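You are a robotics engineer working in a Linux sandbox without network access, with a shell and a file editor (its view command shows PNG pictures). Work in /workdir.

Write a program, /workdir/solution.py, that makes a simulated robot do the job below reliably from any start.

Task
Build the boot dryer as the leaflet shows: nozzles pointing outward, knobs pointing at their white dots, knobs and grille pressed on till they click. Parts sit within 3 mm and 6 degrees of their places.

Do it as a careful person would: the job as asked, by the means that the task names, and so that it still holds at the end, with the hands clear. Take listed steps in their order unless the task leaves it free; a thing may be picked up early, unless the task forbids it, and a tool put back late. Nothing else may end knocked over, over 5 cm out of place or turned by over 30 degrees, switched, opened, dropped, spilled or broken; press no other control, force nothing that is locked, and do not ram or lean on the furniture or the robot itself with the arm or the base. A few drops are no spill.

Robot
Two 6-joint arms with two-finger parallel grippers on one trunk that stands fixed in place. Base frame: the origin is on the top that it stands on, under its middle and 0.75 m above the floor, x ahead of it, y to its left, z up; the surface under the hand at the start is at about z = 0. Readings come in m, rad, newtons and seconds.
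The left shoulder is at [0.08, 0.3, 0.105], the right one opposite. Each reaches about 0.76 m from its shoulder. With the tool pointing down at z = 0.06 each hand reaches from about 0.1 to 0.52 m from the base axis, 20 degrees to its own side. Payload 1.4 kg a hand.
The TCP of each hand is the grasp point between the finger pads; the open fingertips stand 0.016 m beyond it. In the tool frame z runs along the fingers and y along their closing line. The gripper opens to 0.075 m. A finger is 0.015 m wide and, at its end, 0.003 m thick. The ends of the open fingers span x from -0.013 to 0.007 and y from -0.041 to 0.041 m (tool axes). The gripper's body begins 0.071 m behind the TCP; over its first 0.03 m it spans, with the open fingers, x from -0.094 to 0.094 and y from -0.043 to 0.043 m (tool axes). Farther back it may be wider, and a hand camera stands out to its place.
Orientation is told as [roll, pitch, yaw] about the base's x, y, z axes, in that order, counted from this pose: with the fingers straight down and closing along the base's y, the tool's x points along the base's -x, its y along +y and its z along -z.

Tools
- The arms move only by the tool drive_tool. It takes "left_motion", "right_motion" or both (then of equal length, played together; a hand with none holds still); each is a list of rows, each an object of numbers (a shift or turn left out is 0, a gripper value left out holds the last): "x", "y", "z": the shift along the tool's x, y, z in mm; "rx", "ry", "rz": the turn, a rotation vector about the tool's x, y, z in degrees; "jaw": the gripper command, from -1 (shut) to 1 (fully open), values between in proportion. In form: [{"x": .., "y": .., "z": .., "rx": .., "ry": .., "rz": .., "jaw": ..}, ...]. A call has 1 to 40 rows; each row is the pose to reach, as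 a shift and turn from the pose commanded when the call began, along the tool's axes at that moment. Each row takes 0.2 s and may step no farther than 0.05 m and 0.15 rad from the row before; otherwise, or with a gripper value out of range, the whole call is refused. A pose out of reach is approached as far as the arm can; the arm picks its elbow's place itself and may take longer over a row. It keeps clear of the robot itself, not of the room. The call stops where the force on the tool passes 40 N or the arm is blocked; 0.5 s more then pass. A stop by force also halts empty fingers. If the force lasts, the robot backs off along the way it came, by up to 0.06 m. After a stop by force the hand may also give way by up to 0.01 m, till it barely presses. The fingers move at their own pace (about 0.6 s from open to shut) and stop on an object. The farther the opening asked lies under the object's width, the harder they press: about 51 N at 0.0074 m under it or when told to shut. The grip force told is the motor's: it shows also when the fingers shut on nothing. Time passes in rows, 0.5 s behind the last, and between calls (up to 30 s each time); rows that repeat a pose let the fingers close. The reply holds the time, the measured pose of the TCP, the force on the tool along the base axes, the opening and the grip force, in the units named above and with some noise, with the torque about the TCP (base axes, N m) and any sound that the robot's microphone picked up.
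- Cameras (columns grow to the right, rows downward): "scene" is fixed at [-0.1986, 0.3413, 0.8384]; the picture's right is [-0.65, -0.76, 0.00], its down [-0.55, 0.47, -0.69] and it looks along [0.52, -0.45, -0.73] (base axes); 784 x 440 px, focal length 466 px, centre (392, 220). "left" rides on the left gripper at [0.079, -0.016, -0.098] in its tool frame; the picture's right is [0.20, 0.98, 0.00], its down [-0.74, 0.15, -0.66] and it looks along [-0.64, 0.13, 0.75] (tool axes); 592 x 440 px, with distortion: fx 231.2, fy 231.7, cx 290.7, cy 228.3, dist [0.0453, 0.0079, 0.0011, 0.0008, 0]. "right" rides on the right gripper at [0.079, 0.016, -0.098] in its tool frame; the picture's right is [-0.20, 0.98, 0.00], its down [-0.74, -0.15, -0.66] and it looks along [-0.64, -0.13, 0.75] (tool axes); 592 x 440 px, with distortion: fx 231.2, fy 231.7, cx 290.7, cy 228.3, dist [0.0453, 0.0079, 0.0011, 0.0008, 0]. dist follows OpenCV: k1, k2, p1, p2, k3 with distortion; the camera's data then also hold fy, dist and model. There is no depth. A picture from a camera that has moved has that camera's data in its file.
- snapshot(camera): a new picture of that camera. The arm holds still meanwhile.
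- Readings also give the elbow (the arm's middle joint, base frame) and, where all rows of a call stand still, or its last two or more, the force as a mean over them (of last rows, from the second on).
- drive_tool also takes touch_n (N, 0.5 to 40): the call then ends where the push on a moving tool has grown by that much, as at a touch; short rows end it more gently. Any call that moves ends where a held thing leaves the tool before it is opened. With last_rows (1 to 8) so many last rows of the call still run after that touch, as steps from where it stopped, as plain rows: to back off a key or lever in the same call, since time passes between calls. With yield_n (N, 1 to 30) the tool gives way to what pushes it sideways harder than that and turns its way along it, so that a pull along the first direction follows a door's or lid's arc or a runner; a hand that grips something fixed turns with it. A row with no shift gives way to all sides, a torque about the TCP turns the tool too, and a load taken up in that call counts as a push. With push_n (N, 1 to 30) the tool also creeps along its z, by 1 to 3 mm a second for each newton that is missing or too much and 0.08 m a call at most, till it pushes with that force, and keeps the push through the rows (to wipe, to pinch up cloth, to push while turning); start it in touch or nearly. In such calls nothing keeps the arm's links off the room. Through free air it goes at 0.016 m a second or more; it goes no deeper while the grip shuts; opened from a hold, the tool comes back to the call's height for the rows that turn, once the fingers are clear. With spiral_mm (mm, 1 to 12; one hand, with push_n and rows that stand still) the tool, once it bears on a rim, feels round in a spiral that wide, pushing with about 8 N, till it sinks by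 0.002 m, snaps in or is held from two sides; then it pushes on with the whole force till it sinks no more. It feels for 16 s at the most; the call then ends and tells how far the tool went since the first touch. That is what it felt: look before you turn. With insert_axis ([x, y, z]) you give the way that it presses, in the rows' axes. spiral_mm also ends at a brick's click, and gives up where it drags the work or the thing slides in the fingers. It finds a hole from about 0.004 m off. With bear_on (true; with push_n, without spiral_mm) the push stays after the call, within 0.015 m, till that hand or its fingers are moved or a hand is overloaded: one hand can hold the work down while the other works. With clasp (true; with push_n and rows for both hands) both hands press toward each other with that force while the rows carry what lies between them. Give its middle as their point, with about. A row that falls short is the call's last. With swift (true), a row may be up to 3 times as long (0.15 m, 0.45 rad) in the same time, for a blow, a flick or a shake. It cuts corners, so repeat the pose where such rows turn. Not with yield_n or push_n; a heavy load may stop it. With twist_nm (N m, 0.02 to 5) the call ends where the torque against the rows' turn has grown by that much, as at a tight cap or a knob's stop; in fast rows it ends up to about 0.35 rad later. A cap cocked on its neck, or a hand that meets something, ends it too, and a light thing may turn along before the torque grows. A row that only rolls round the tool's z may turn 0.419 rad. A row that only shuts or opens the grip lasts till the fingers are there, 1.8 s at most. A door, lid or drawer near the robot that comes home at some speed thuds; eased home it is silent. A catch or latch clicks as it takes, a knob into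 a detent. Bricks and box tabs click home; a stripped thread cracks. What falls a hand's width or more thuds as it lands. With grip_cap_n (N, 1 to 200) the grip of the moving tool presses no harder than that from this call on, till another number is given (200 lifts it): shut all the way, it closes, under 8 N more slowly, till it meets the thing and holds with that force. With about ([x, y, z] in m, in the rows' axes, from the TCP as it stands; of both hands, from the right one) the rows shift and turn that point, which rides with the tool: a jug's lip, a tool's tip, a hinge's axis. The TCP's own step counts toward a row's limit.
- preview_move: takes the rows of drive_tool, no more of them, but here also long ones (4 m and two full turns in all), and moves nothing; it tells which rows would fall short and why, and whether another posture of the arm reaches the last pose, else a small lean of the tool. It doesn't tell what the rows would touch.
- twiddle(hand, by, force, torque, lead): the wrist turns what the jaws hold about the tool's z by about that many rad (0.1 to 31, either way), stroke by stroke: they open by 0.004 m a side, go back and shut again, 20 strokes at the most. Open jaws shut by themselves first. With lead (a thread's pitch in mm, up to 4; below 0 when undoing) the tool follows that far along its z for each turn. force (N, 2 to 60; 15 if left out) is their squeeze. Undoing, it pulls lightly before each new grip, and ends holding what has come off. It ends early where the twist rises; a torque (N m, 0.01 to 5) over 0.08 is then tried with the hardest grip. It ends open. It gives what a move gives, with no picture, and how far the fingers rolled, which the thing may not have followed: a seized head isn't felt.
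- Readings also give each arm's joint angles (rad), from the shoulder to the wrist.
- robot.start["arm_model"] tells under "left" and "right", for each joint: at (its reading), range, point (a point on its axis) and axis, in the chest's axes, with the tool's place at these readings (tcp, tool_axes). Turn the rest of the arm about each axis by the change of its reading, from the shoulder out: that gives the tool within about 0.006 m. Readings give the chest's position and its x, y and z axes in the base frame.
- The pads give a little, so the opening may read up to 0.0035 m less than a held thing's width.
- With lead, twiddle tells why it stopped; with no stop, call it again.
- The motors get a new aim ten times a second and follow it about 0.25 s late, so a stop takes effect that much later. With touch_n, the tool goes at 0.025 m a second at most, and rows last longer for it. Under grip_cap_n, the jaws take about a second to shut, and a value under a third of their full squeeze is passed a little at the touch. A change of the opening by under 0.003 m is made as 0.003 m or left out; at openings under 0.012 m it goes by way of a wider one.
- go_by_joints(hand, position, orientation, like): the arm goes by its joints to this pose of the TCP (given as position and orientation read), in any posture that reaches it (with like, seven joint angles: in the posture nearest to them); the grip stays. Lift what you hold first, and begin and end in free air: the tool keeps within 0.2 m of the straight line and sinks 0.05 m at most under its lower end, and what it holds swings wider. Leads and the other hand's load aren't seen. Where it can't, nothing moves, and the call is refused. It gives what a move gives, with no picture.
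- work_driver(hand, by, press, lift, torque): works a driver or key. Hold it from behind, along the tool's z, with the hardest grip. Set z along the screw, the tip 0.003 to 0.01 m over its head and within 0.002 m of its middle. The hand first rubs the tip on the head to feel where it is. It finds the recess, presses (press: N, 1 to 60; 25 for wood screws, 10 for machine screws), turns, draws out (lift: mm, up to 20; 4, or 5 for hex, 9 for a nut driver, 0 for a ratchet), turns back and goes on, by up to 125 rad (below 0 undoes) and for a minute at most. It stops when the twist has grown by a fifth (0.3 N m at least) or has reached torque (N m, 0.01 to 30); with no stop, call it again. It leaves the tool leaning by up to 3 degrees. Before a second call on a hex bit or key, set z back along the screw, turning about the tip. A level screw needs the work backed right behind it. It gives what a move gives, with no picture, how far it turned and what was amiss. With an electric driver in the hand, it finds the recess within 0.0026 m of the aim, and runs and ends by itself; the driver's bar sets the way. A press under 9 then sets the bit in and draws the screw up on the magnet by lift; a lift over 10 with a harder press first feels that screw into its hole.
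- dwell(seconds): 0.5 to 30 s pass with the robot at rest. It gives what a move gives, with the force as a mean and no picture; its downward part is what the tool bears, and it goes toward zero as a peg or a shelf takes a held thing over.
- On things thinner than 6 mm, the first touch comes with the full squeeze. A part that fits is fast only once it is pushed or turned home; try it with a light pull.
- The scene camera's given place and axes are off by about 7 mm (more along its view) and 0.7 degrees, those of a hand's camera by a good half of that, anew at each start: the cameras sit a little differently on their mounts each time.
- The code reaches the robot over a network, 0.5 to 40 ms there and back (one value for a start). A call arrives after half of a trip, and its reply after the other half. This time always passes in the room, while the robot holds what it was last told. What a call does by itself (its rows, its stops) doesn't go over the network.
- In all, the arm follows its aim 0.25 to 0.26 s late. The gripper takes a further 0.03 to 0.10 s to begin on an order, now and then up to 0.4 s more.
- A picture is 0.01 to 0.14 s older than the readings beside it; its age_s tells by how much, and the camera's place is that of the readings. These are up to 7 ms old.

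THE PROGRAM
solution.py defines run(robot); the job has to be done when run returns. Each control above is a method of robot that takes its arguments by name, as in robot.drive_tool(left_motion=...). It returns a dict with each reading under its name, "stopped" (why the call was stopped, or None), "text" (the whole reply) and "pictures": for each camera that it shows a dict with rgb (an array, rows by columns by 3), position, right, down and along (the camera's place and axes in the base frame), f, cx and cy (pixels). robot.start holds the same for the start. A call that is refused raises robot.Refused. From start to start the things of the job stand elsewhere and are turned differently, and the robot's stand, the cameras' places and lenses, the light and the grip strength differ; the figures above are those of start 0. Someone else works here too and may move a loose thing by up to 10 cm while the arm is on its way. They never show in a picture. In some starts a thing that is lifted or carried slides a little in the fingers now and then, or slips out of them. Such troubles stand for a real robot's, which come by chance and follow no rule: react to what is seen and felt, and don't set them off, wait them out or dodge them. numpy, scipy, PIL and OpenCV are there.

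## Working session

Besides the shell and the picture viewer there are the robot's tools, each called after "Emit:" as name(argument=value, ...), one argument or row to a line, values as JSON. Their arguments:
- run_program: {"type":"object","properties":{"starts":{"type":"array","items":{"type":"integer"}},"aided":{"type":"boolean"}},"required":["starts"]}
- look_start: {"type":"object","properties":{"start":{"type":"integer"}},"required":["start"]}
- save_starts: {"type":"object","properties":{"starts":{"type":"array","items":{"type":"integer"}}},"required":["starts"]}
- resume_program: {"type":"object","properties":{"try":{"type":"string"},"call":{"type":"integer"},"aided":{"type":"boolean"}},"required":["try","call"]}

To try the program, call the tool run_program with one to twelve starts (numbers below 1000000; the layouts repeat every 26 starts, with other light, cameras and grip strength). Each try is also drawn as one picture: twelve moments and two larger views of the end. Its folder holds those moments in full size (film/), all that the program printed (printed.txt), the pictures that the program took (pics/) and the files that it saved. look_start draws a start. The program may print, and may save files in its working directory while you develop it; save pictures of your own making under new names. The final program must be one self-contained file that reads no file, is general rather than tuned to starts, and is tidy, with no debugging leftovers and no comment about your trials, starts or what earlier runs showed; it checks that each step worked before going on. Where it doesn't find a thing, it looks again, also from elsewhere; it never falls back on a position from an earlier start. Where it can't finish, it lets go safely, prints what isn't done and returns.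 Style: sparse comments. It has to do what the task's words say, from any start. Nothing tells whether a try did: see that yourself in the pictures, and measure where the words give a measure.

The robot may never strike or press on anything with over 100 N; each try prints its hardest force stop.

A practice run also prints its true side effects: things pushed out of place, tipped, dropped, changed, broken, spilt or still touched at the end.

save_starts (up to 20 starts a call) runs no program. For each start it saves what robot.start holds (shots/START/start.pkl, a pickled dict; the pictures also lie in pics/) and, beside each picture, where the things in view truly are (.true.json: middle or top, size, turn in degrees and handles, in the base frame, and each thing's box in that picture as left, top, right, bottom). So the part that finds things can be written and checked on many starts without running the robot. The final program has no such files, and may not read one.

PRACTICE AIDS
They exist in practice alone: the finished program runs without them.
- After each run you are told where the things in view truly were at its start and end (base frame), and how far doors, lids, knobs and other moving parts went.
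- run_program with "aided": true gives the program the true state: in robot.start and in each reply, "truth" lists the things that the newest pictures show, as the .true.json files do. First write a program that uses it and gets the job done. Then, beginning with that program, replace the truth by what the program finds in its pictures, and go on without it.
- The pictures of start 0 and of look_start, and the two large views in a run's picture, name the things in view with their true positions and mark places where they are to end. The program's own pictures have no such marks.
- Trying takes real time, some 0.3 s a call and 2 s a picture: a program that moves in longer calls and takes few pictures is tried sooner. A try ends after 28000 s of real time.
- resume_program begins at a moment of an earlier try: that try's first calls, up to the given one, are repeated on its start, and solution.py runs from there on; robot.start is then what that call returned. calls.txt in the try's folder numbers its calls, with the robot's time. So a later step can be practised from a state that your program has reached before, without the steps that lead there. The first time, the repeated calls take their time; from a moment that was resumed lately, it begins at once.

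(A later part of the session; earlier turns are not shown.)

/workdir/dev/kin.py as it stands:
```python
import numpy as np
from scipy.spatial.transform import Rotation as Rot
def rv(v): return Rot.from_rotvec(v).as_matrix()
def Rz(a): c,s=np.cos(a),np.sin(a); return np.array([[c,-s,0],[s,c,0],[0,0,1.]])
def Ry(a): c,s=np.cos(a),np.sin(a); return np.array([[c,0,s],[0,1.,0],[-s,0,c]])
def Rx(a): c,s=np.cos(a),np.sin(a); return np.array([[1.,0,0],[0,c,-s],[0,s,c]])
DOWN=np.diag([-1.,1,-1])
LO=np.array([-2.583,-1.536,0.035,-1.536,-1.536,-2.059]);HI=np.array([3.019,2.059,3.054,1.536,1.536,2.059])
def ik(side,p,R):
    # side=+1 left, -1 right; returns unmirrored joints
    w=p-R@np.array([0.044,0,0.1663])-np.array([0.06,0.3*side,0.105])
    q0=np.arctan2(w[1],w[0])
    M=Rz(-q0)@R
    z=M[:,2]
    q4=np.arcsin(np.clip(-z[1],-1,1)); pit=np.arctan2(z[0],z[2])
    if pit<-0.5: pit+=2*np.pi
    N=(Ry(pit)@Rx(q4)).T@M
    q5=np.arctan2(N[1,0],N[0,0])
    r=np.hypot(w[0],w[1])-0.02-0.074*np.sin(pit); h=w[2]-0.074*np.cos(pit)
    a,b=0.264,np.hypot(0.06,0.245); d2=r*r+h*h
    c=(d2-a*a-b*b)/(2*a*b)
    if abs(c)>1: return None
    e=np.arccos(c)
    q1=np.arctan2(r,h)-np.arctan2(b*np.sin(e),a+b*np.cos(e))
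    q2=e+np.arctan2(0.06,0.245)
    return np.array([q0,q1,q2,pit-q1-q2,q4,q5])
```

View /workdir/runs/004_start1/film.png

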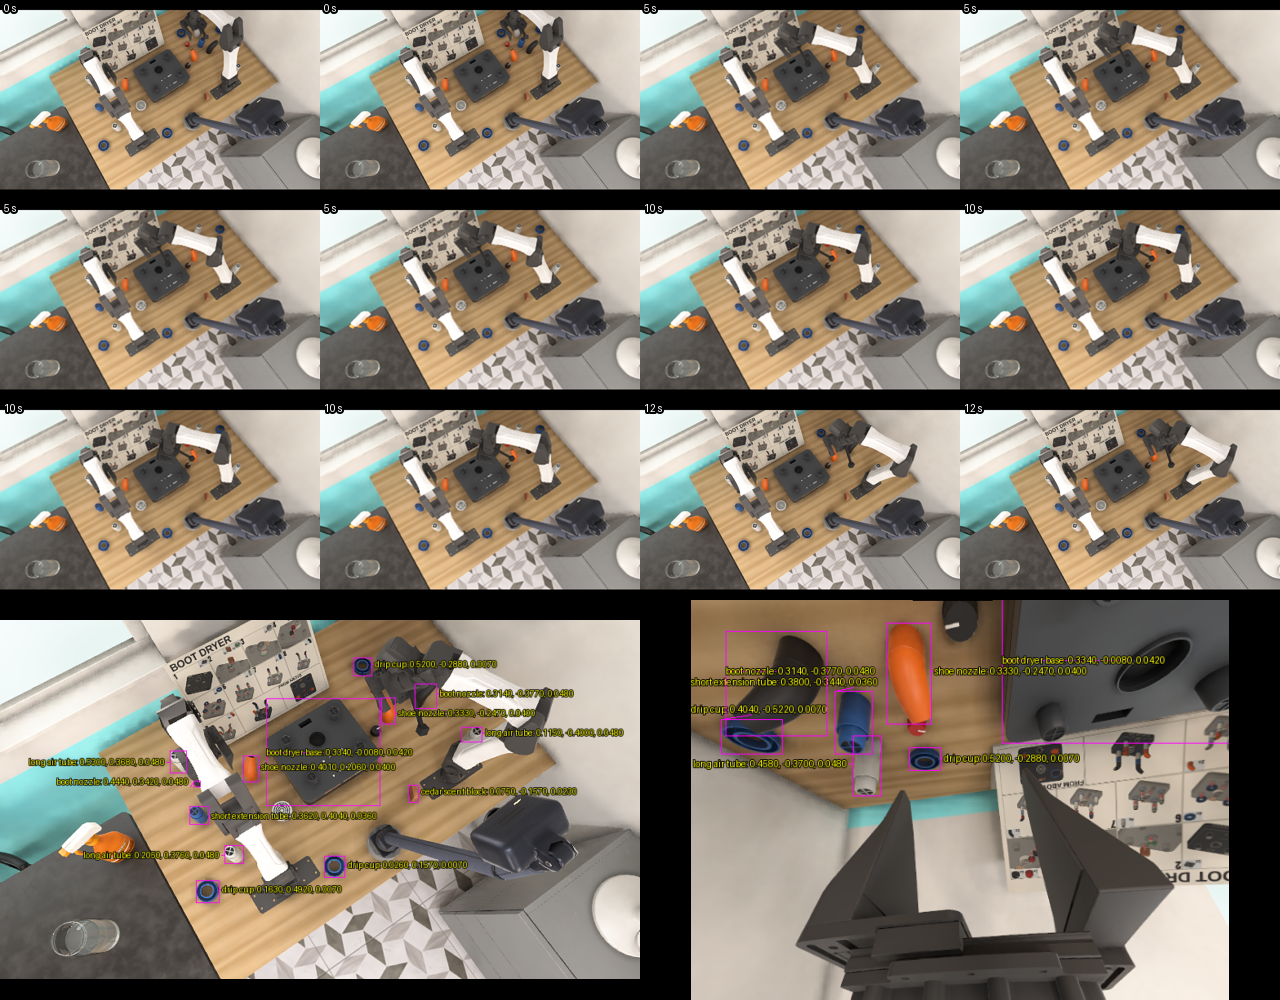

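```bash
cd /workdir; cat > dev/mont.py <<'E'
import sys,cv2,numpy as np,os
out=sys.argv[1]; cols=int(sys.argv[2]); sc=float(sys.argv[3]); fs=sys.argv[4:]
ims=[]
for f in fs:
    im=cv2.imread(f)
    if im.shape[1]==592: im=im[::-1,::-1].copy()
    im=cv2.resize(im,None,fx=sc,fy=sc,interpolation=cv2.INTER_CUBIC if sc>1 else cv2.INTER_AREA)
    cv2.putText(im,os.path.basename(f)[:-4],(5,15),0,0.5,(0,255,255),1); ims.append(im)
H=max(i.shape[0] for i in ims);W=max(i.shape[1] for i in ims)
ims=[np.pad(i,((0,H-i.shape[0]),(0,W-i.shape[1]),(0,0))) for i in ims]
while len(ims)%cols: ims.append(ims[0]*0)
cv2.imwrite(out,np.vstack([np.hstack(ims[i:i+cols]) for i in range(0,len(ims),cols)]))
E
python3 dev/mont.py v/a.png 3 1 runs/004_start1/pics/0{04,06,09,11,13,15}_right.png
```

```text
(no output)
```

View /workdir/v/a.png

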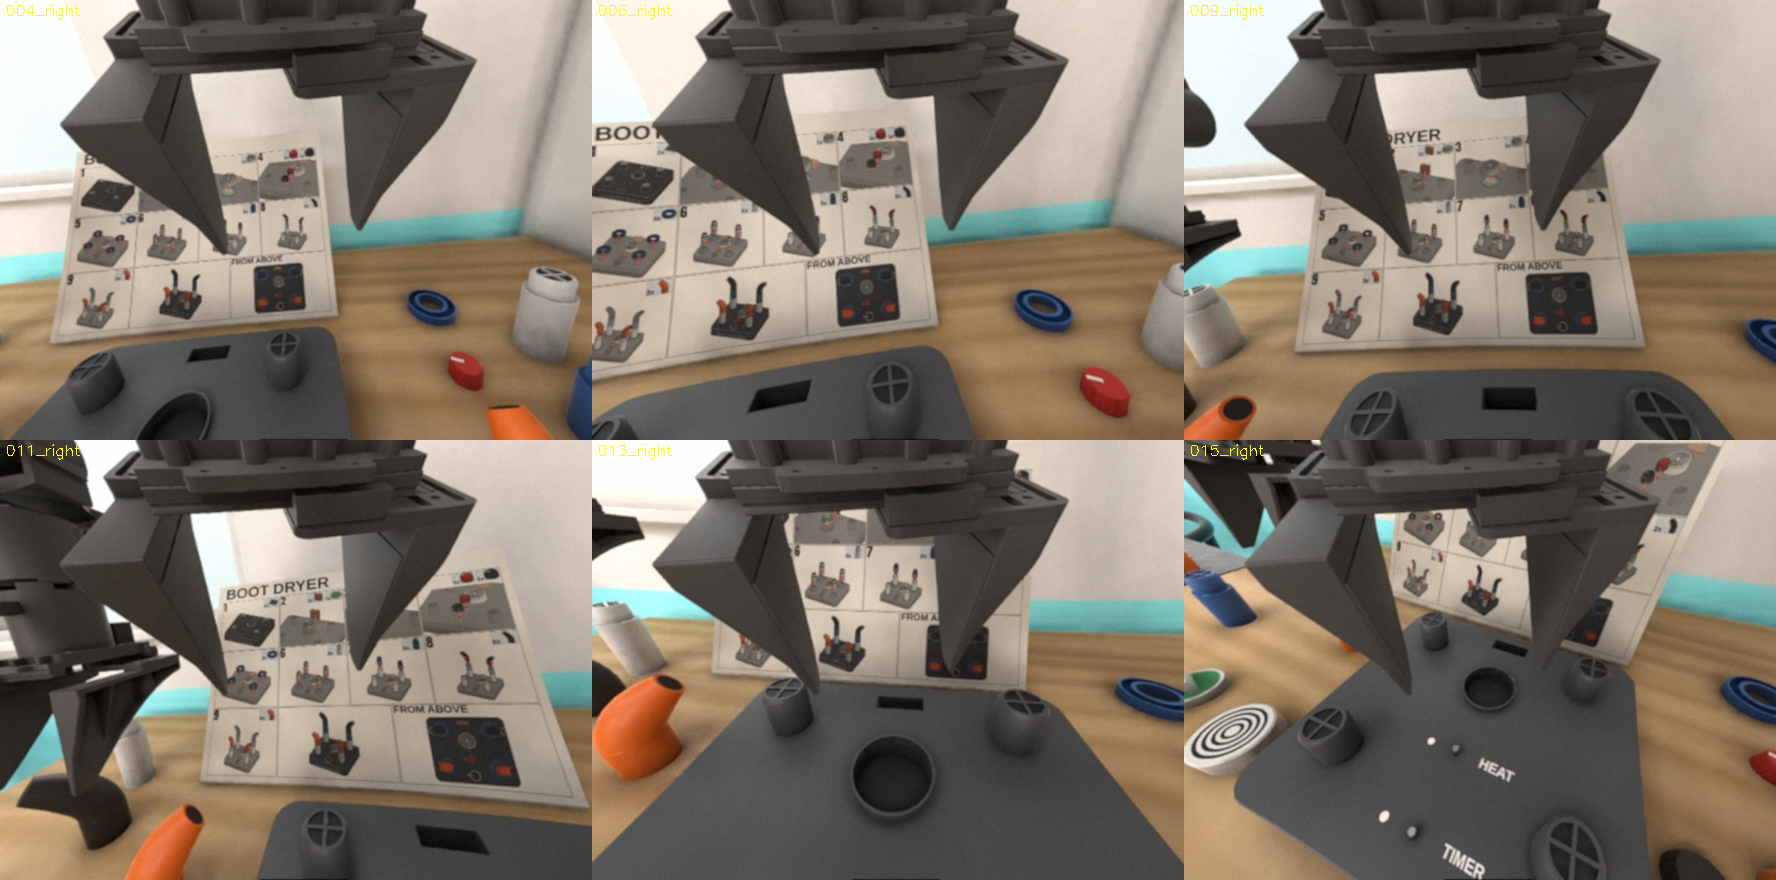

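```bash
cd /workdir; cat > /tmp/t.py <<'E'
import json,numpy as np,cv2
def ray(f,u,v):
    c=json.load(open(f)); K=np.array([[c['f'],0,c['cx']],[0,c.get('fy',c['f']),c['cy']],[0,0,1]])
    n=cv2.undistortPoints(np.array([[[u,v]]],float),K,np.array(c.get('dist',[0]*5),float))[0,0]
    d=n[0]*np.array(c['right'])+n[1]*np.array(c['down'])+np.array(c['along']); return np.array(c['position']),d/np.linalg.norm(d)
def tri(L):
    A=0;b=0
    for o,d in L: M=np.eye(3)-np.outer(d,d);A=A+M;b=b+M@o
    return np.linalg.solve(A,b)
P='runs/004_start1/pics/'
def h(n,u,v): return ray(P+n+'_right.json',591-u,439-v)
print(tri([h('004',51,343),h('009',1295-1184,351),h('011',200,783-440)]))
print(tri([h('004',338,317),h('009',1645-1184,346),h('011',590,808-440),h('006',938-592,325)]))
print(tri([h('004',318,131),h('011',500,548-440),h('006',910-592,110),ray(P+'000_scene.json',1157-784-5,-12)]))
print(tri([h('011',222,586-440),ray(P+'000_scene.json',989-784,52),h('004',78,152)]))
E
python3 /tmp/t.py
```

```text
[0.50345586 0.26462981 0.01355991]
[ 0.51424191 -0.14741006  0.00305707]
[ 0.64249458 -0.14183337  0.2553375 ]
[0.66017548 0.25491329 0.27092976]
```

```bash
cd /workdir; cat > dev/x.py <<'E'
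import numpy as np, os, sys, pickle, time
from scipy.spatial.transform import Rotation as Rot
from kin import *
def pose(r,h): return np.array(r[h+'_position']), Rot.from_euler('xyz',r[h+'_orientation']).as_matrix()@DOWN
def ori(yaw,tilt,roll=0): return Rz(np.radians(yaw))@Ry(-np.radians(tilt))@DOWN@Rz(np.radians(roll))
class X:
    def __init__(s,robot):
        s.robot=robot; s.cmd={h:pose(robot.start,h) for h in ('left','right')}; s.log=[]; s.last=robot.start
    def move(s,h,p,R,jaw=None,v=0.035,hold=0,**k):
        p=np.array(p,float)
        p0,R0=s.cmd[h]; d=R0.T@(np.array(p)-p0); w=Rot.from_matrix(R0.T@R).as_rotvec()
        n=min(40-hold,int(max(np.linalg.norm(d)/v,np.linalg.norm(w)/0.12))+1)
        rows=[dict(zip(('x','y','z','rx','ry','rz'),map(float,np.r_[d*1000*i/n,np.degrees(w)*i/n]))) for i in list(range(1,n+1))+[n]*hold]
        if jaw is not None:
            for r in rows: r['jaw']=jaw
        r=s.robot.drive_tool(**{h+'_motion':rows},**k); s.cmd[h]=(np.array(p),R)
        pm,Rm=pose(r,h); s.last=r
        print('moved',h,np.round(p,4),'err',np.round((pm-p)*1000,1),np.round(np.degrees(Rot.from_matrix(Rm@R.T).as_rotvec()),2),r['stopped'],r['t'],r[h+'_wrist_force'],r[h+'_finger_gap'],r[h+'_finger_force'], r['text'].split('t: ')[0].strip())
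        return r
    def snap(s,h,tag=''):
        r=s.robot.snapshot(camera=h); s.log.append((tag,h,r)); return r
    def save(s,n='log.pkl'): pickle.dump(s.log,open(n,'wb'))
E
cat > solution.py <<'E'
import sys; sys.path.insert(0,'/workdir/dev')
from x import *
def run(robot):
    x=X(robot)
    def at(s,y,d=0.04): return np.array([0.51+0.47*s-0.88*d,y,0.88*s+0.47*d])
    for h,y0,ys in (('left',0.3,(0.2,0.11,0.02)),('right',-0.3,(-0.1,0.0,0.1))):
        x.move(h,[0.38,y0,0.24],ori(0,35))
        x.move(h,[0.45,ys[0],0.24],ori(0,45))
        for y in ys:
            x.move(h,at(0.25,y),ori(0,55),hold=2); x.snap(h)
        for y in ys[::-1]:
            x.move(h,at(0.16,y),ori(0,45),hold=2); x.snap(h)
        for y in ys:
            x.move(h,at(0.1,y),ori(0,25),hold=2); x.snap(h)
        x.move(h,[0.42,ys[-1],0.24],ori(0,35))
        x.move(h,[0.38,y0*1.3,0.24],ori(0,35))
    x.save()
E
```

```text
(no output)
```

Emit:
run_program(
  starts=[1],
  aided=true,
)

```text
start 1: the program ran to its end; ended at 43 s after 44 calls; force stops 0; side effects: none; picture: runs/005_start1/film.png
truly, at the start (base frame, m): boot dryer base middle [0.334, -0.008, 0.042], turned -90.0 degrees; cedar scent block middle [0.075, -0.157, 0.023], turned -24.0 degrees; drip cup middle [0.163, 0.492, 0.007], turned -160.0 degrees; long air tube middle [0.205, 0.376, 0.048], turned 133.0 degrees; shoe nozzle middle [0.401, 0.206, 0.04], turned -50.0 degrees; drip cup middle [0.52, -0.288, 0.007], turned 162.0 degrees; long air tube middle [0.115, -0.4, 0.048], turned 87.0 degrees; shoe nozzle middle [0.333, -0.247, 0.04], turned 6.0 degrees; drip cup middle [0.026, 0.157, 0.007], turned 143.0 degrees; long air tube middle [0.53, 0.368, 0.048], turned -32.0 degrees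; short extension tube middle [0.362, 0.404, 0.036], turned -73.0 degrees; boot nozzle middle [0.444, 0.342, 0.048], turned 144.0 degrees; drip cup middle [0.404, -0.522, 0.007], turned -23.0 degrees; long air tube middle [0.458, -0.37, 0.048], turned -91.0 degrees; short extension tube middle [0.38, -0.344, 0.036], turned 168.0 degrees; boot nozzle middle [0.314, -0.377, 0.048], turned -93.0 degrees
truly, at the end (base frame, m): boot dryer base middle [0.334, -0.008, 0.042], turned -90.0 degrees; dryer air filter middle [0.262, 0.3, 0.014], turned -107.0 degrees; cedar scent block middle [0.075, -0.157, 0.023], turned -24.0 degrees; drip cup middle [0.163, 0.492, 0.007], turned -160.0 degrees; shoe nozzle middle [0.401, 0.206, 0.04], turned -50.0 degrees; drip cup middle [0.52, -0.288, 0.007], turned 162.0 degrees; shoe nozzle middle [0.333, -0.247, 0.04], turned 6.0 degrees; drip cup middle [0.026, 0.157, 0.007], turned 143.0 degrees; long air tube middle [0.53, 0.368, 0.048], turned -32.0 degrees; boot nozzle middle [0.444, 0.342, 0.048], turned 144.0 degrees; drip cup middle [0.404, -0.522, 0.007], turned -23.0 degrees; long air tube middle [0.458, -0.37, 0.048], turned -91.0 degrees; short extension tube middle [0.38, -0.344, 0.036], turned 168.0 degrees; boot nozzle middle [0.314, -0.377, 0.048], turned -93.0 degrees; dryer intake grille middle [0.244, 0.196, 0.011], turned -91.0 degrees; dryer timer knob middle [0.305, -0.189, 0.009], turned 90.0 degrees
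[1.15 0.82 0.32] None 9.2 [4.5, -2.5, 2.0] 0.075 0.1 
moved left [0.55   0.11   0.1596] err [  0.   30.  -11.6] [0.49 1.4  1.  ] None 10.7 [2.5, -1.2, 1.2] 0.075 0.0 
moved left [0.55   0.2    0.1596] err [-0.2 31.7 -7.5] [0.15 1.51 0.96] None 12.2 [3.7, -0.1, 1.7] 0.075 0.0 
moved left [0.5218 0.2    0.1068] err [-1.7 30.3 -0.4] [ 0.62 -0.38 -0.22] None 13.8 [-3.8, 0.6, -1.4] 0.075 0.1 
moved left [0.5218 0.11   0.1068] err [ 0.4 26.4  4.4] [-0.73 -0.61 -0.63] None 15.3 [-3.7, 1.3, -2.2] 0.075 0.1 
moved left [0.5218 0.02   0.1068] err [-1.3 25.9  3.7] [-0.73 -0.09 -0.63] None 16.9 [-4.0, 2.2, -1.6] 0.075 0.0 
moved left [0.42 0.02 0.24] err [ 5.9 23.3  2. ] [-1.45 -0.7  -1.03] None 18.5 [2.8, -1.8, 2.1] 0.075 0.0 
moved left [0.38 0.39 0.24] err [-0.8 31.1 -2.6] [ 0.47 -0.17  2.11] None 21.2 [-2.0, -0.7, -2.8] 0.075 0.2 
moved right [ 0.38 -0.3   0.24] err [-3.9  3.5  2.1] [ 0.81  0.85 -0.02] None 22.9 [1.0, 0.5, 3.9] 0.075 0.0 
moved right [ 0.45 -0.1   0.24] err [-5.6 -2.4 -3.3] [-0.23  1.39  1.52] None 24.8 [-1.8, 0.1, -1.6] 0.075 0.1 
moved right [ 0.5923 -0.1     0.2388] err [-7.4 -3.  -0.2] [-0.13  0.63 -0.59] None 26.7 [-3.7, -1.8, -2.8] 0.075 0.0 
moved right [0.5923 0.     0.2388] err [ -1.  -43.1   9.6] [ 1.12 -1.72  1.55] None 27.7 [-2.3, -1.2, -1.2] 0.075 0.1 
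moved right [0.5923 0.1    0.2388] err [  -4.2 -145.4    9.1] [ 0.62 -1.09  0.9 ] None 28.4 [-1.8, -0.2, -1.1] 0.075 0.0 
moved right [0.55   0.1    0.1596] err [  -0.8 -150.8  -13.1] [-1.82  1.37 -0.04] None 29.9 [4.9, 2.6, 1.5] 0.075 0.0 
moved right [0.55   0.     0.1596] err [  -1.1 -148.4   -7.9] [-0.36  1.29 -0.99] None 31.5 [3.9, 1.5, 1.7] 0.075 0.1 
moved right [ 0.55   -0.1     0.1596] err [  -0.5 -147.6   -9.1] [ 0.01  1.46 -0.92] None 33.0 [3.6, 0.0, 0.2] 0.075 0.1 
moved right [ 0.5218 -0.1     0.1068] err [  -1.3 -146.7    1.8] [-0.72 -0.79  0.17] None 34.5 [-2.7, -0.7, -2.0] 0.075 0.1 
moved right [0.5218 0.     0.1068] err [  -5.1 -144.1    4.6] [ 0.73 -0.78  1.03] None 36.1 [-4.9, -1.9, -1.4] 0.075 0.0 
moved right [0.5218 0.1    0.1068] err [  -3.4 -142.1    6.4] [ 0.99 -0.89  1.04] None 37.6 [-4.4, -2.7, -1.0] 0.075 0.0 
moved right [0.42 0.1  0.24] err [   1.6 -137.7  -12. ] [-0.15  1.02  1.28] None 39.1 [-1.0, -0.2, 0.4] 0.075 0.0 
moved right [ 0.38 -0.39  0.24] err [  -0.9 -138.     0.5] [-0.75 -0.17 -1.33] stopped in row 15 (right hand): the arm was blocked (forearm on something outside); the commanded pose is now the measured one 43.0 [0.8, -0.6, 1.0] 0.075 0.0
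```

```bash
cd /workdir; cut -c1-220 runs/005_start1/printed.txt | head -9; ls runs/005_start1/pics/*.png; python3 dev/mont.py v/a.png 3 1 $(ls runs/005_start1/pics/*_left.png | tail -n +2)
```

```text
moved left [0.38 0.3  0.24] err [-3.2 -2.9  0.9] [-0.66  1.14 -0.28] None 1.8 [0.8, -0.3, 1.6] 0.075 0.0 
moved left [0.45 0.2  0.24] err [-9.7  0.8 -7.3] [ 0.12  2.37 -1.64] None 3.1 [-1.9, 0.1, -1.7] 0.075 0.1 
moved left [0.5923 0.2    0.2388] err [-7.2  1.6 -3.5] [-0.07  0.97  0.31] None 5.0 [-2.8, 0.4, -2.2] 0.075 0.0 
moved left [0.5923 0.11   0.2388] err [-1.9 -1.6  4.2] [-0.62 -0.81 -1.07] None 6.5 [-3.9, 2.0, -2.9] 0.075 0.0 
moved left [0.5923 0.02   0.2388] err [-0.1 24.1 10.4] [-1.4  -1.73 -1.4 ] None 7.6 [-1.1, 0.9, -2.9] 0.075 0.1 
moved left [0.55   0.02   0.1596] err [ 2.1 33.  -9. ] [1.15 0.82 0.32] None 9.2 [4.5, -2.5, 2.0] 0.075 0.1 
moved left [0.55   0.11   0.1596] err [  0.   30.  -11.6] [0.49 1.4  1.  ] None 10.7 [2.5, -1.2, 1.2] 0.075 0.0 
moved left [0.55   0.2    0.1596] err [-0.2 31.7 -7.5] [0.15 1.51 0.96] None 12.2 [3.7, -0.1, 1.7] 0.075 0.0 
moved left [0.5218 0.2    0.1068] err [-1.7 30.3 -0.4] [ 0.62 -0.38 -0.22] None 13.8 [-3.8, 0.6, -1.4] 0.075 0.1 
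runs/005_start1/pics/000_left.png
runs/005_start1/pics/000_right.png
runs/005_start1/pics/000_scene.png
runs/005_start1/pics/004_left.png
runs/005_start1/pics/007_left.png
runs/005_start1/pics/009_left.png
runs/005_start1/pics/011_left.png
runs/005_start1/pics/013_left.png
runs/005_start1/pics/016_left.png
runs/005_start1/pics/018_left.png
runs/005_start1/pics/020_left.png
runs/005_start1/pics/022_left.png
runs/005_start1/pics/030_right.png
runs/005_start1/pics/032_right.png
runs/005_start1/pics/034_right.png
runs/005_start1/pics/037_right.png
runs/005_start1/pics/039_right.png
runs/005_start1/pics/041_right.png
runs/005_start1/pics/043_right.png
runs/005_start1/pics/046_right.png
runs/005_start1/pics/048_right.png
```

View /workdir/v/a.png

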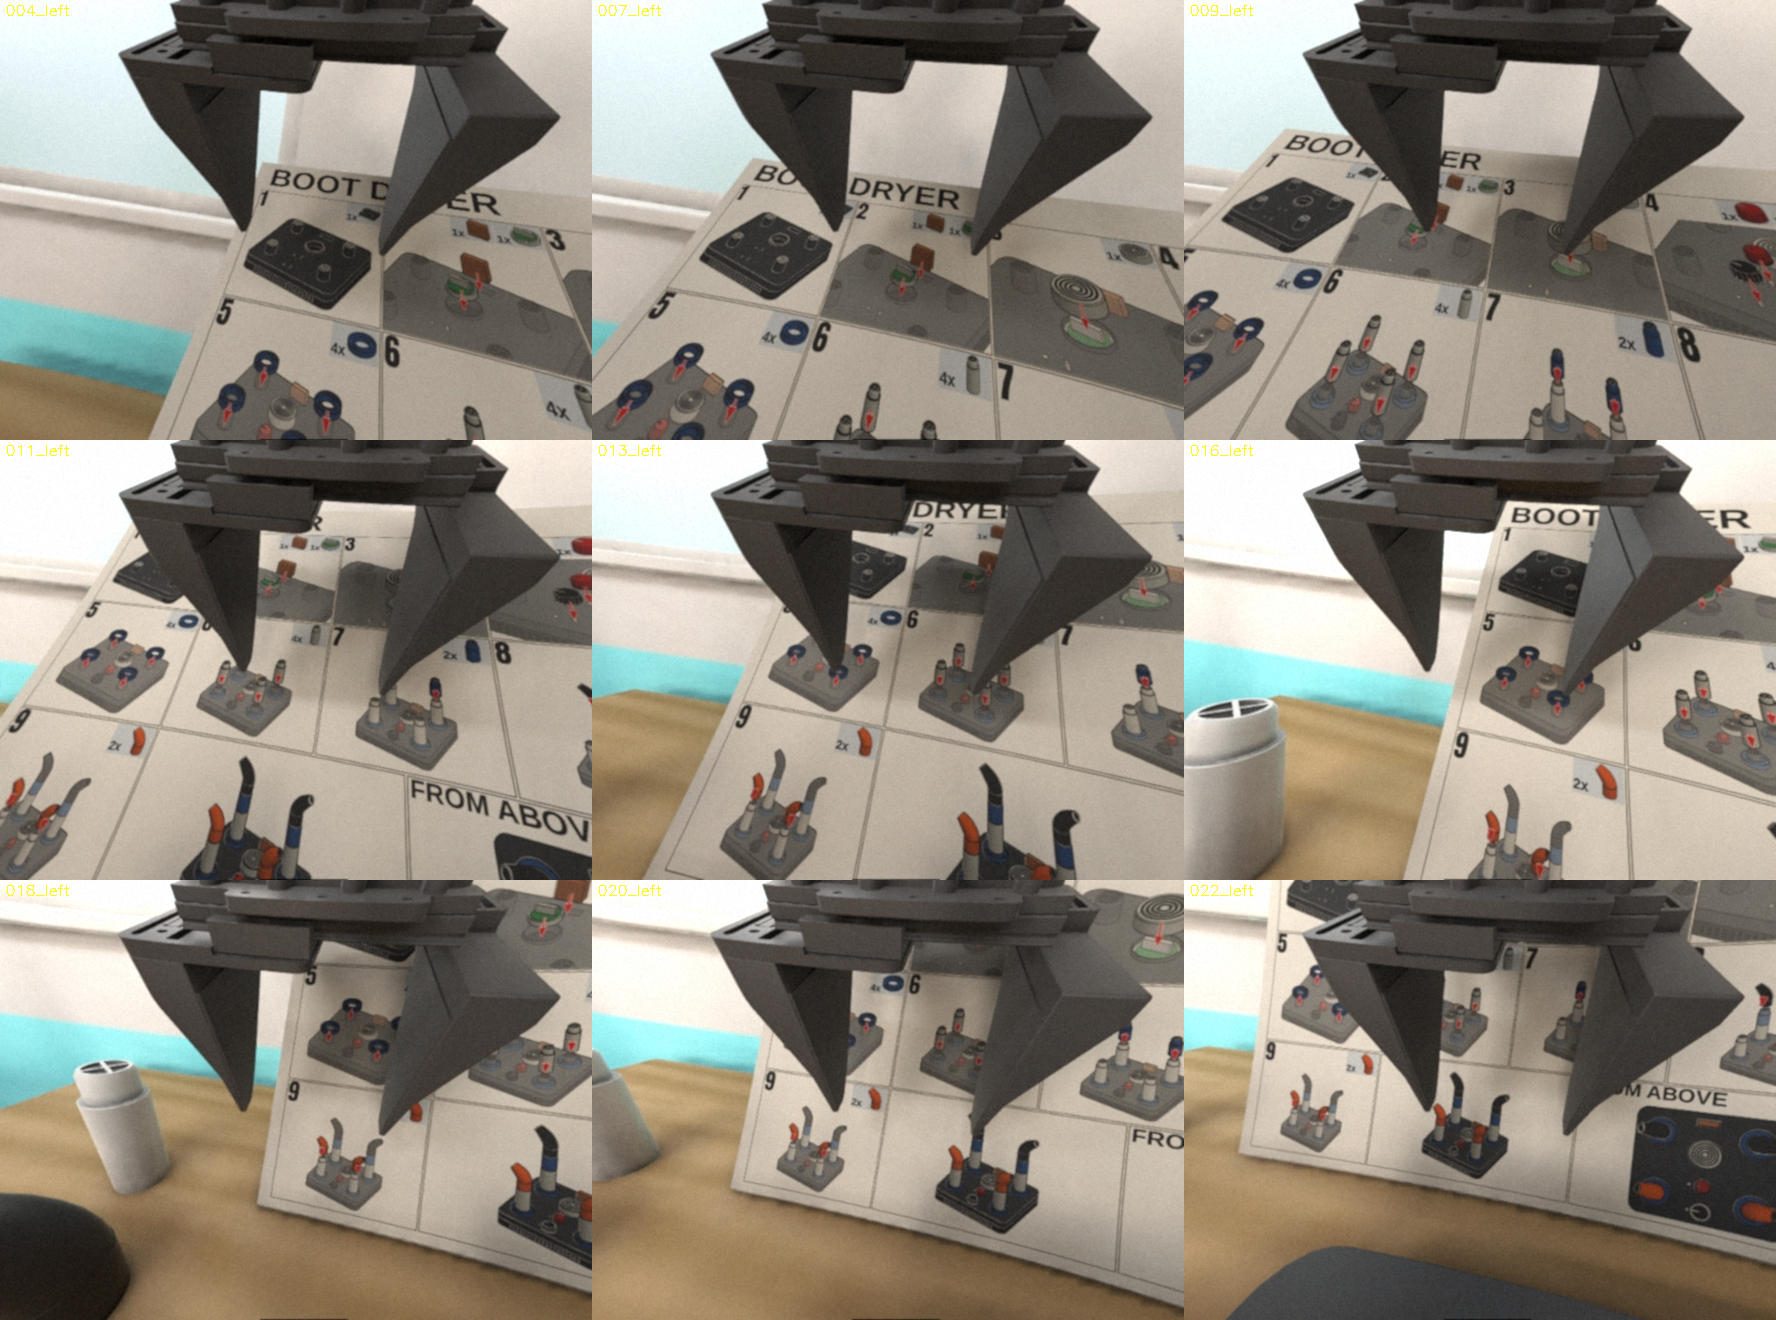

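View /workdir/runs/005_start1/film.png

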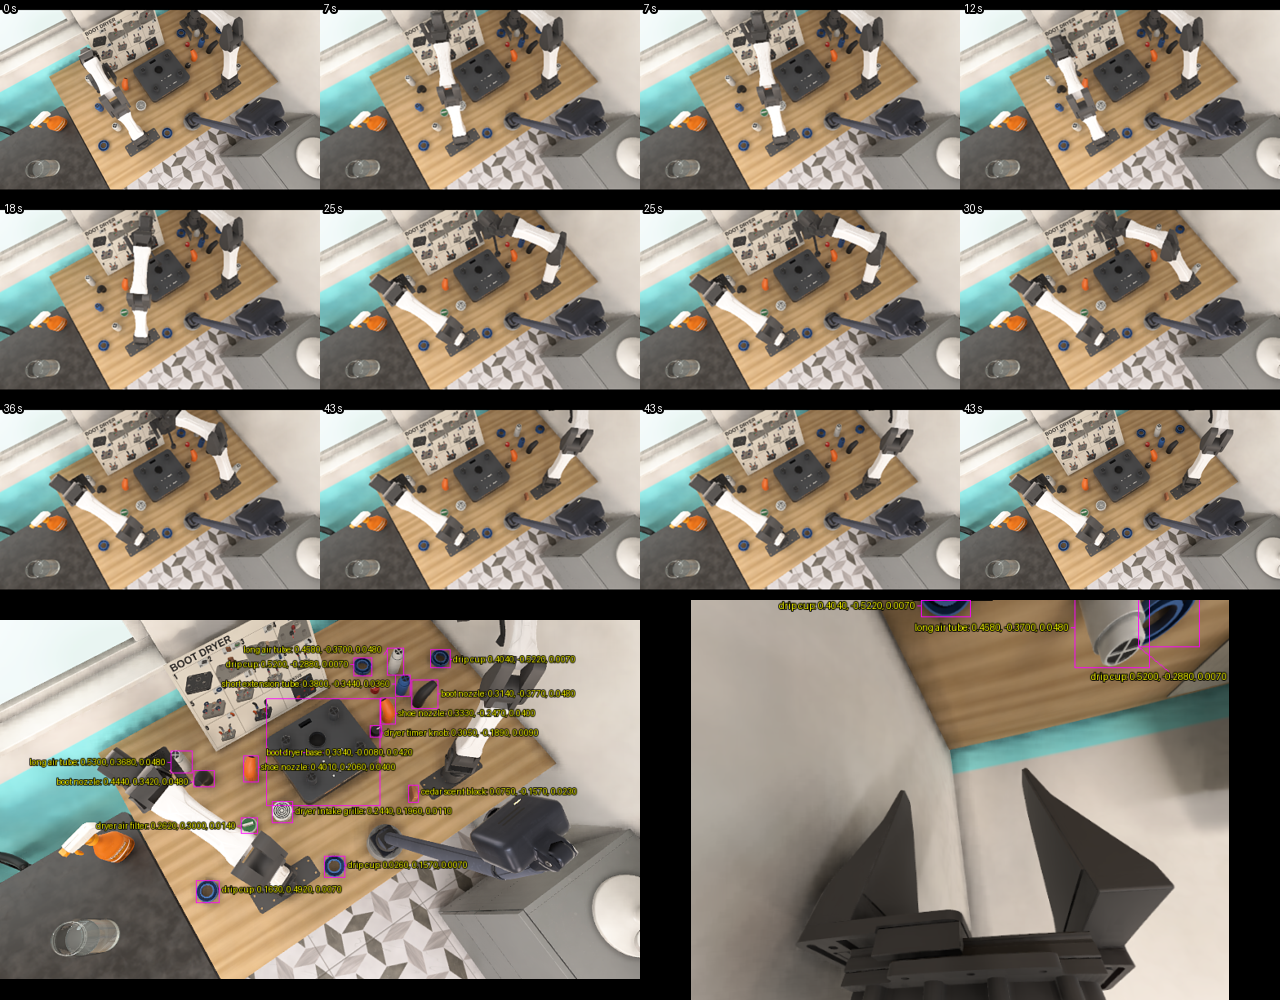

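```bash
cd /workdir; cat > /tmp/c.py <<'E'
import cv2,numpy as np
P='runs/005_start1/pics/'
def up(n): return cv2.imread(P+n+'.png')[::-1,::-1]
def crop(n,x,y,w=200,h=160,s=3): return cv2.resize(up(n)[y:y+h,x:x+w],None,fx=s,fy=s,interpolation=cv2.INTER_CUBIC)
a=np.hstack([crop('004_left',380,200),crop('007_left',390,230),crop('022_left',392,210)])
b=np.hstack([cv2.resize(up(n),(600,446)) for n in ('030_right','037_right','043_right')])
cv2.imwrite('v/a.png',np.vstack([a,b]))
E
python3 /tmp/c.py
```

```text
(no output)
```

View /workdir/v/a.png

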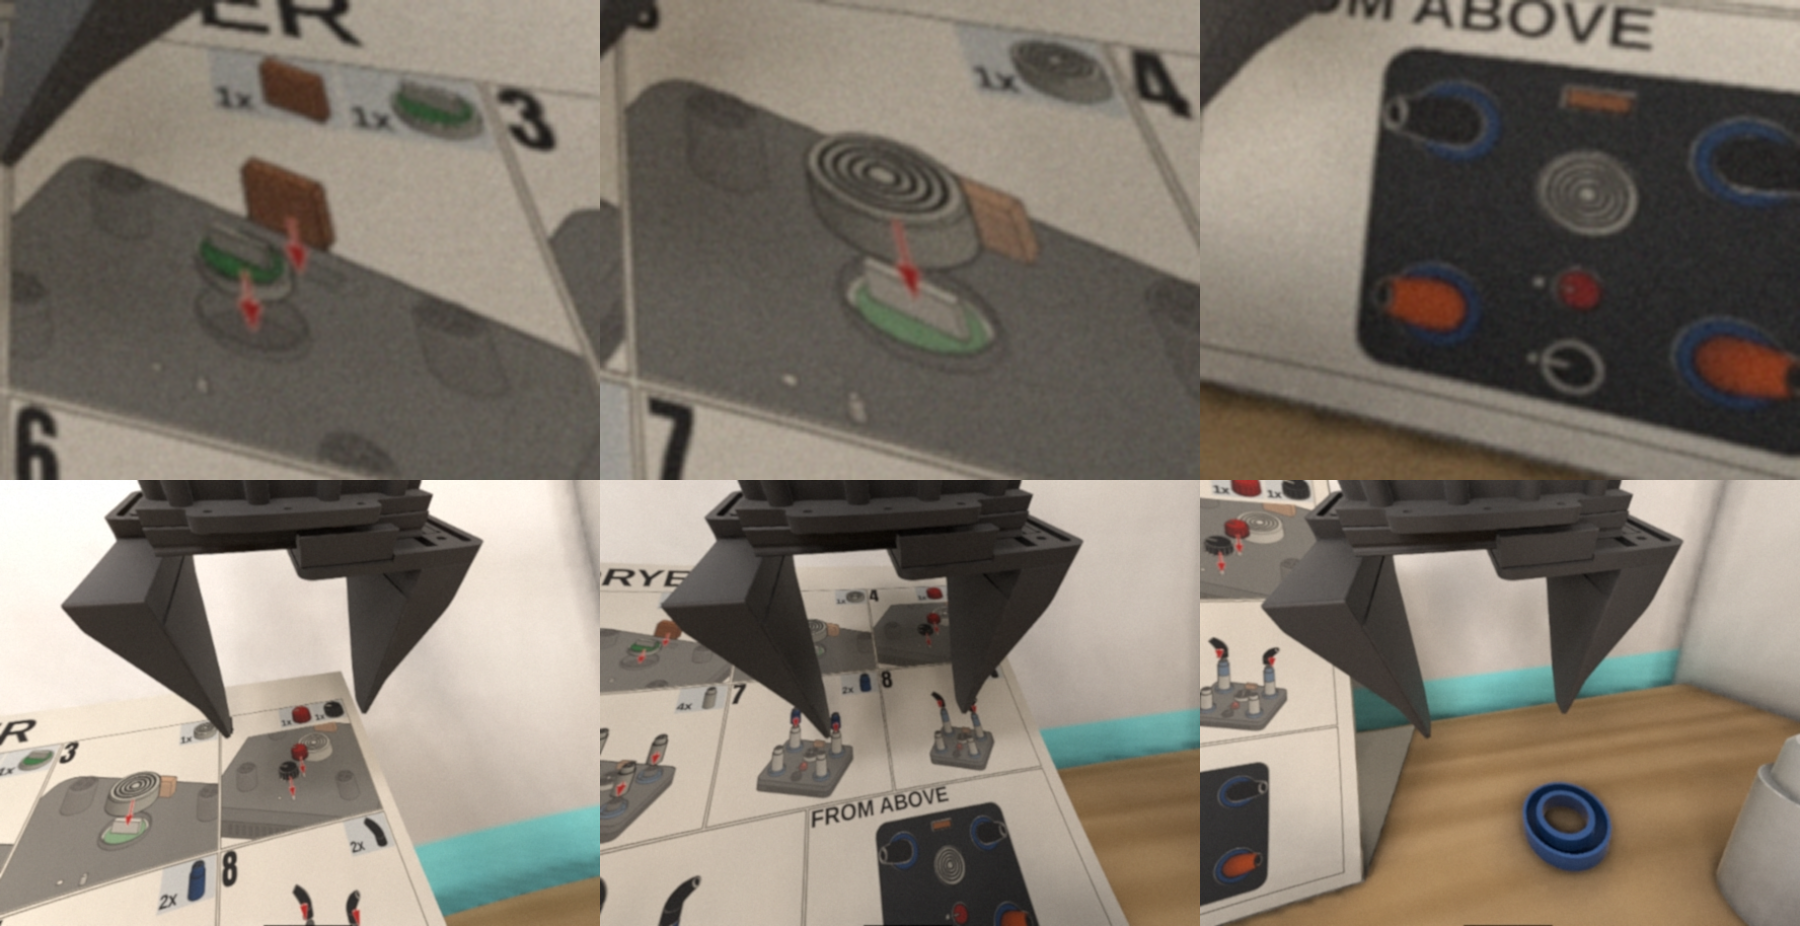

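```bash
cd /workdir; cat >> dev/kin.py <<'E'
def fk(side,q):
    R=Rz(q[0]); p=np.array([0.06,0.3*side,0.105])+R@[0.02,0,0]
    R=R@Ry(q[1]); p=p+R@[0,0,0.264]
    R=R@Ry(q[2]); p=p+R@[-0.06,0,0.245]
    R=R@Ry(q[3]); p=p+R@[0,0,0.074]
    R=R@Rx(q[4])@Rz(q[5]); return p+R@[0.044,0,0.1663],R
def joints(r,h):
    a=r[h+'_joint angles']; m=-1 if h=='left' else 1
    return np.array([m*a[0],a[1],a[3],a[4],m*(a[5]-np.pi/2),m*a[6]])
E
cat >> dev/x.py <<'E'
    def jrows(s,h,qs,jaw=None,**k):
        side=1 if h=='left' else -1
        p0,R0=s.cmd[h]; rows=[]
        for q in qs:
            p,R=fk(side,q)
            rows.append(dict(zip(('x','y','z','rx','ry','rz'),map(float,np.r_[R0.T@(p-p0)*1000,np.degrees(Rot.from_matrix(R0.T@R).as_rotvec())]))))
            if jaw is not None: rows[-1]['jaw']=jaw
        r=s.robot.drive_tool(**{h+'_motion':rows},**k); s.cmd[h]=(p,R); s.last=r
        if r['stopped']: print('STOP',r['stopped'])
        return r
    def goj(s,h,p,R):
        r=s.robot.go_by_joints(hand=h,position=list(map(float,p)),orientation=list(map(float,Rot.from_matrix(R@DOWN).as_euler('xyz')))); s.cmd[h]=(np.array(p),R); s.last=r
        return r
E
cat > solution.py <<'E'
import sys; sys.path.insert(0,'/workdir/dev')
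from x import *
def run(robot):
    x=X(robot); L=[]
    for h,side in (('right',-1),('left',1)):
      x.move(h,[0.38,0.3*side,0.22],ori(0,30))
      for p,R in (([0.36,0.2*side,0.2],ori(-15*side,35)),([0.5,0.25*side,0.2],ori(-5*side,45))):
        r=x.goj(h,p,R); q0=ik(side,np.array(p),R); L.append((h,'go',q0,r))
        amp=np.array([1,1,1,2.5,2.5,2.5])
        seq=list(np.arange(0,0.031,0.003))+list(np.arange(0.027,-0.031,-0.003))+list(np.arange(-0.027,0.001,0.003))
        for a in seq:
            q=q0+a*amp; r=x.jrows(h,[q]); L.append((h,'st',q,r))
        for i in range(3):
            r=robot.dwell(seconds=1); L.append((h,'dw',q,r))
      x.move(h,[0.38,0.3*side,0.22],ori(0,30))
    pickle.dump(L,open('L.pkl','wb'))
E
```

```text
(no output)
```

Emit:
run_program(
  starts=[1],
)

```text
start 1: the program ran to its end; ended at 146 s after 184 calls; force stops 0; side effects: none; picture: runs/006_start1/film.png
truly, at the start (base frame, m): boot dryer base middle [0.334, -0.008, 0.042], turned -90.0 degrees; cedar scent block middle [0.075, -0.157, 0.023], turned -24.0 degrees; drip cup middle [0.163, 0.492, 0.007], turned -160.0 degrees; long air tube middle [0.205, 0.376, 0.048], turned 133.0 degrees; shoe nozzle middle [0.401, 0.206, 0.04], turned -50.0 degrees; drip cup middle [0.52, -0.288, 0.007], turned 162.0 degrees; long air tube middle [0.115, -0.4, 0.048], turned 87.0 degrees; shoe nozzle middle [0.333, -0.247, 0.04], turned 6.0 degrees; drip cup middle [0.026, 0.157, 0.007], turned 143.0 degrees; long air tube middle [0.53, 0.368, 0.048], turned -32.0 degrees; short extension tube middle [0.362, 0.404, 0.036], turned -73.0 degrees; boot nozzle middle [0.444, 0.342, 0.048], turned 144.0 degrees; drip cup middle [0.404, -0.522, 0.007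], turned -23.0 degrees; long air tube middle [0.458, -0.37, 0.048], turned -91.0 degrees; short extension tube middle [0.38, -0.344, 0.036], turned 168.0 degrees; boot nozzle middle [0.314, -0.377, 0.048], turned -93.0 degrees
truly, at the end (base frame, m): boot dryer base middle [0.334, -0.008, 0.042], turned -90.0 degrees; cedar scent block middle [0.075, -0.157, 0.023], turned -24.0 degrees; drip cup middle [0.163, 0.492, 0.007], turned -160.0 degrees; long air tube middle [0.205, 0.376, 0.048], turned 133.0 degrees; shoe nozzle middle [0.401, 0.206, 0.04], turned -50.0 degrees; drip cup middle [0.52, -0.288, 0.007], turned 162.0 degrees; long air tube middle [0.115, -0.4, 0.048], turned 87.0 degrees; shoe nozzle middle [0.333, -0.247, 0.04], turned 6.0 degrees; drip cup middle [0.026, 0.157, 0.007], turned 143.0 degrees; long air tube middle [0.53, 0.368, 0.048], turned -32.0 degrees; short extension tube middle [0.362, 0.404, 0.036], turned -73.0 degrees; boot nozzle middle [0.444, 0.342, 0.048], turned 144.0 degrees; drip cup middle [0.404, -0.522, 0.007], turned -23.0 degrees; long air tube middle [0.458, -0.37, 0.048], turned -91.0 degrees; short extension tube middle [0.38, -0.344, 0.036], turned 168.0 degrees; boot nozzle middle [0.314, -0.377, 0.048], turned -93.0 degrees
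moved right [ 0.38 -0.3   0.22] err [-4.6  3.5  1.2] [ 0.7   0.89 -0.12] None 1.6 [1.2, -0.3, 1.7] 0.075 0.0 
moved right [ 0.38 -0.3   0.22] err [11.   1.1 -0.8] [-0.45 -1.28 -0.49] None 73.4 [0.1, 1.0, 0.8] 0.075 0.0 
moved left [0.38 0.3  0.22] err [-1.6 -3.3  1.4] [-0.7   1.12 -0.17] None 74.9 [1.7, -0.3, 1.8] 0.075 0.0 
moved left [0.38 0.3  0.22] err [11.   1.5  1.4] [ 0.25 -1.8   0.72] None 146.4 [1.8, -0.9, 2.6] 0.075 0.1
```

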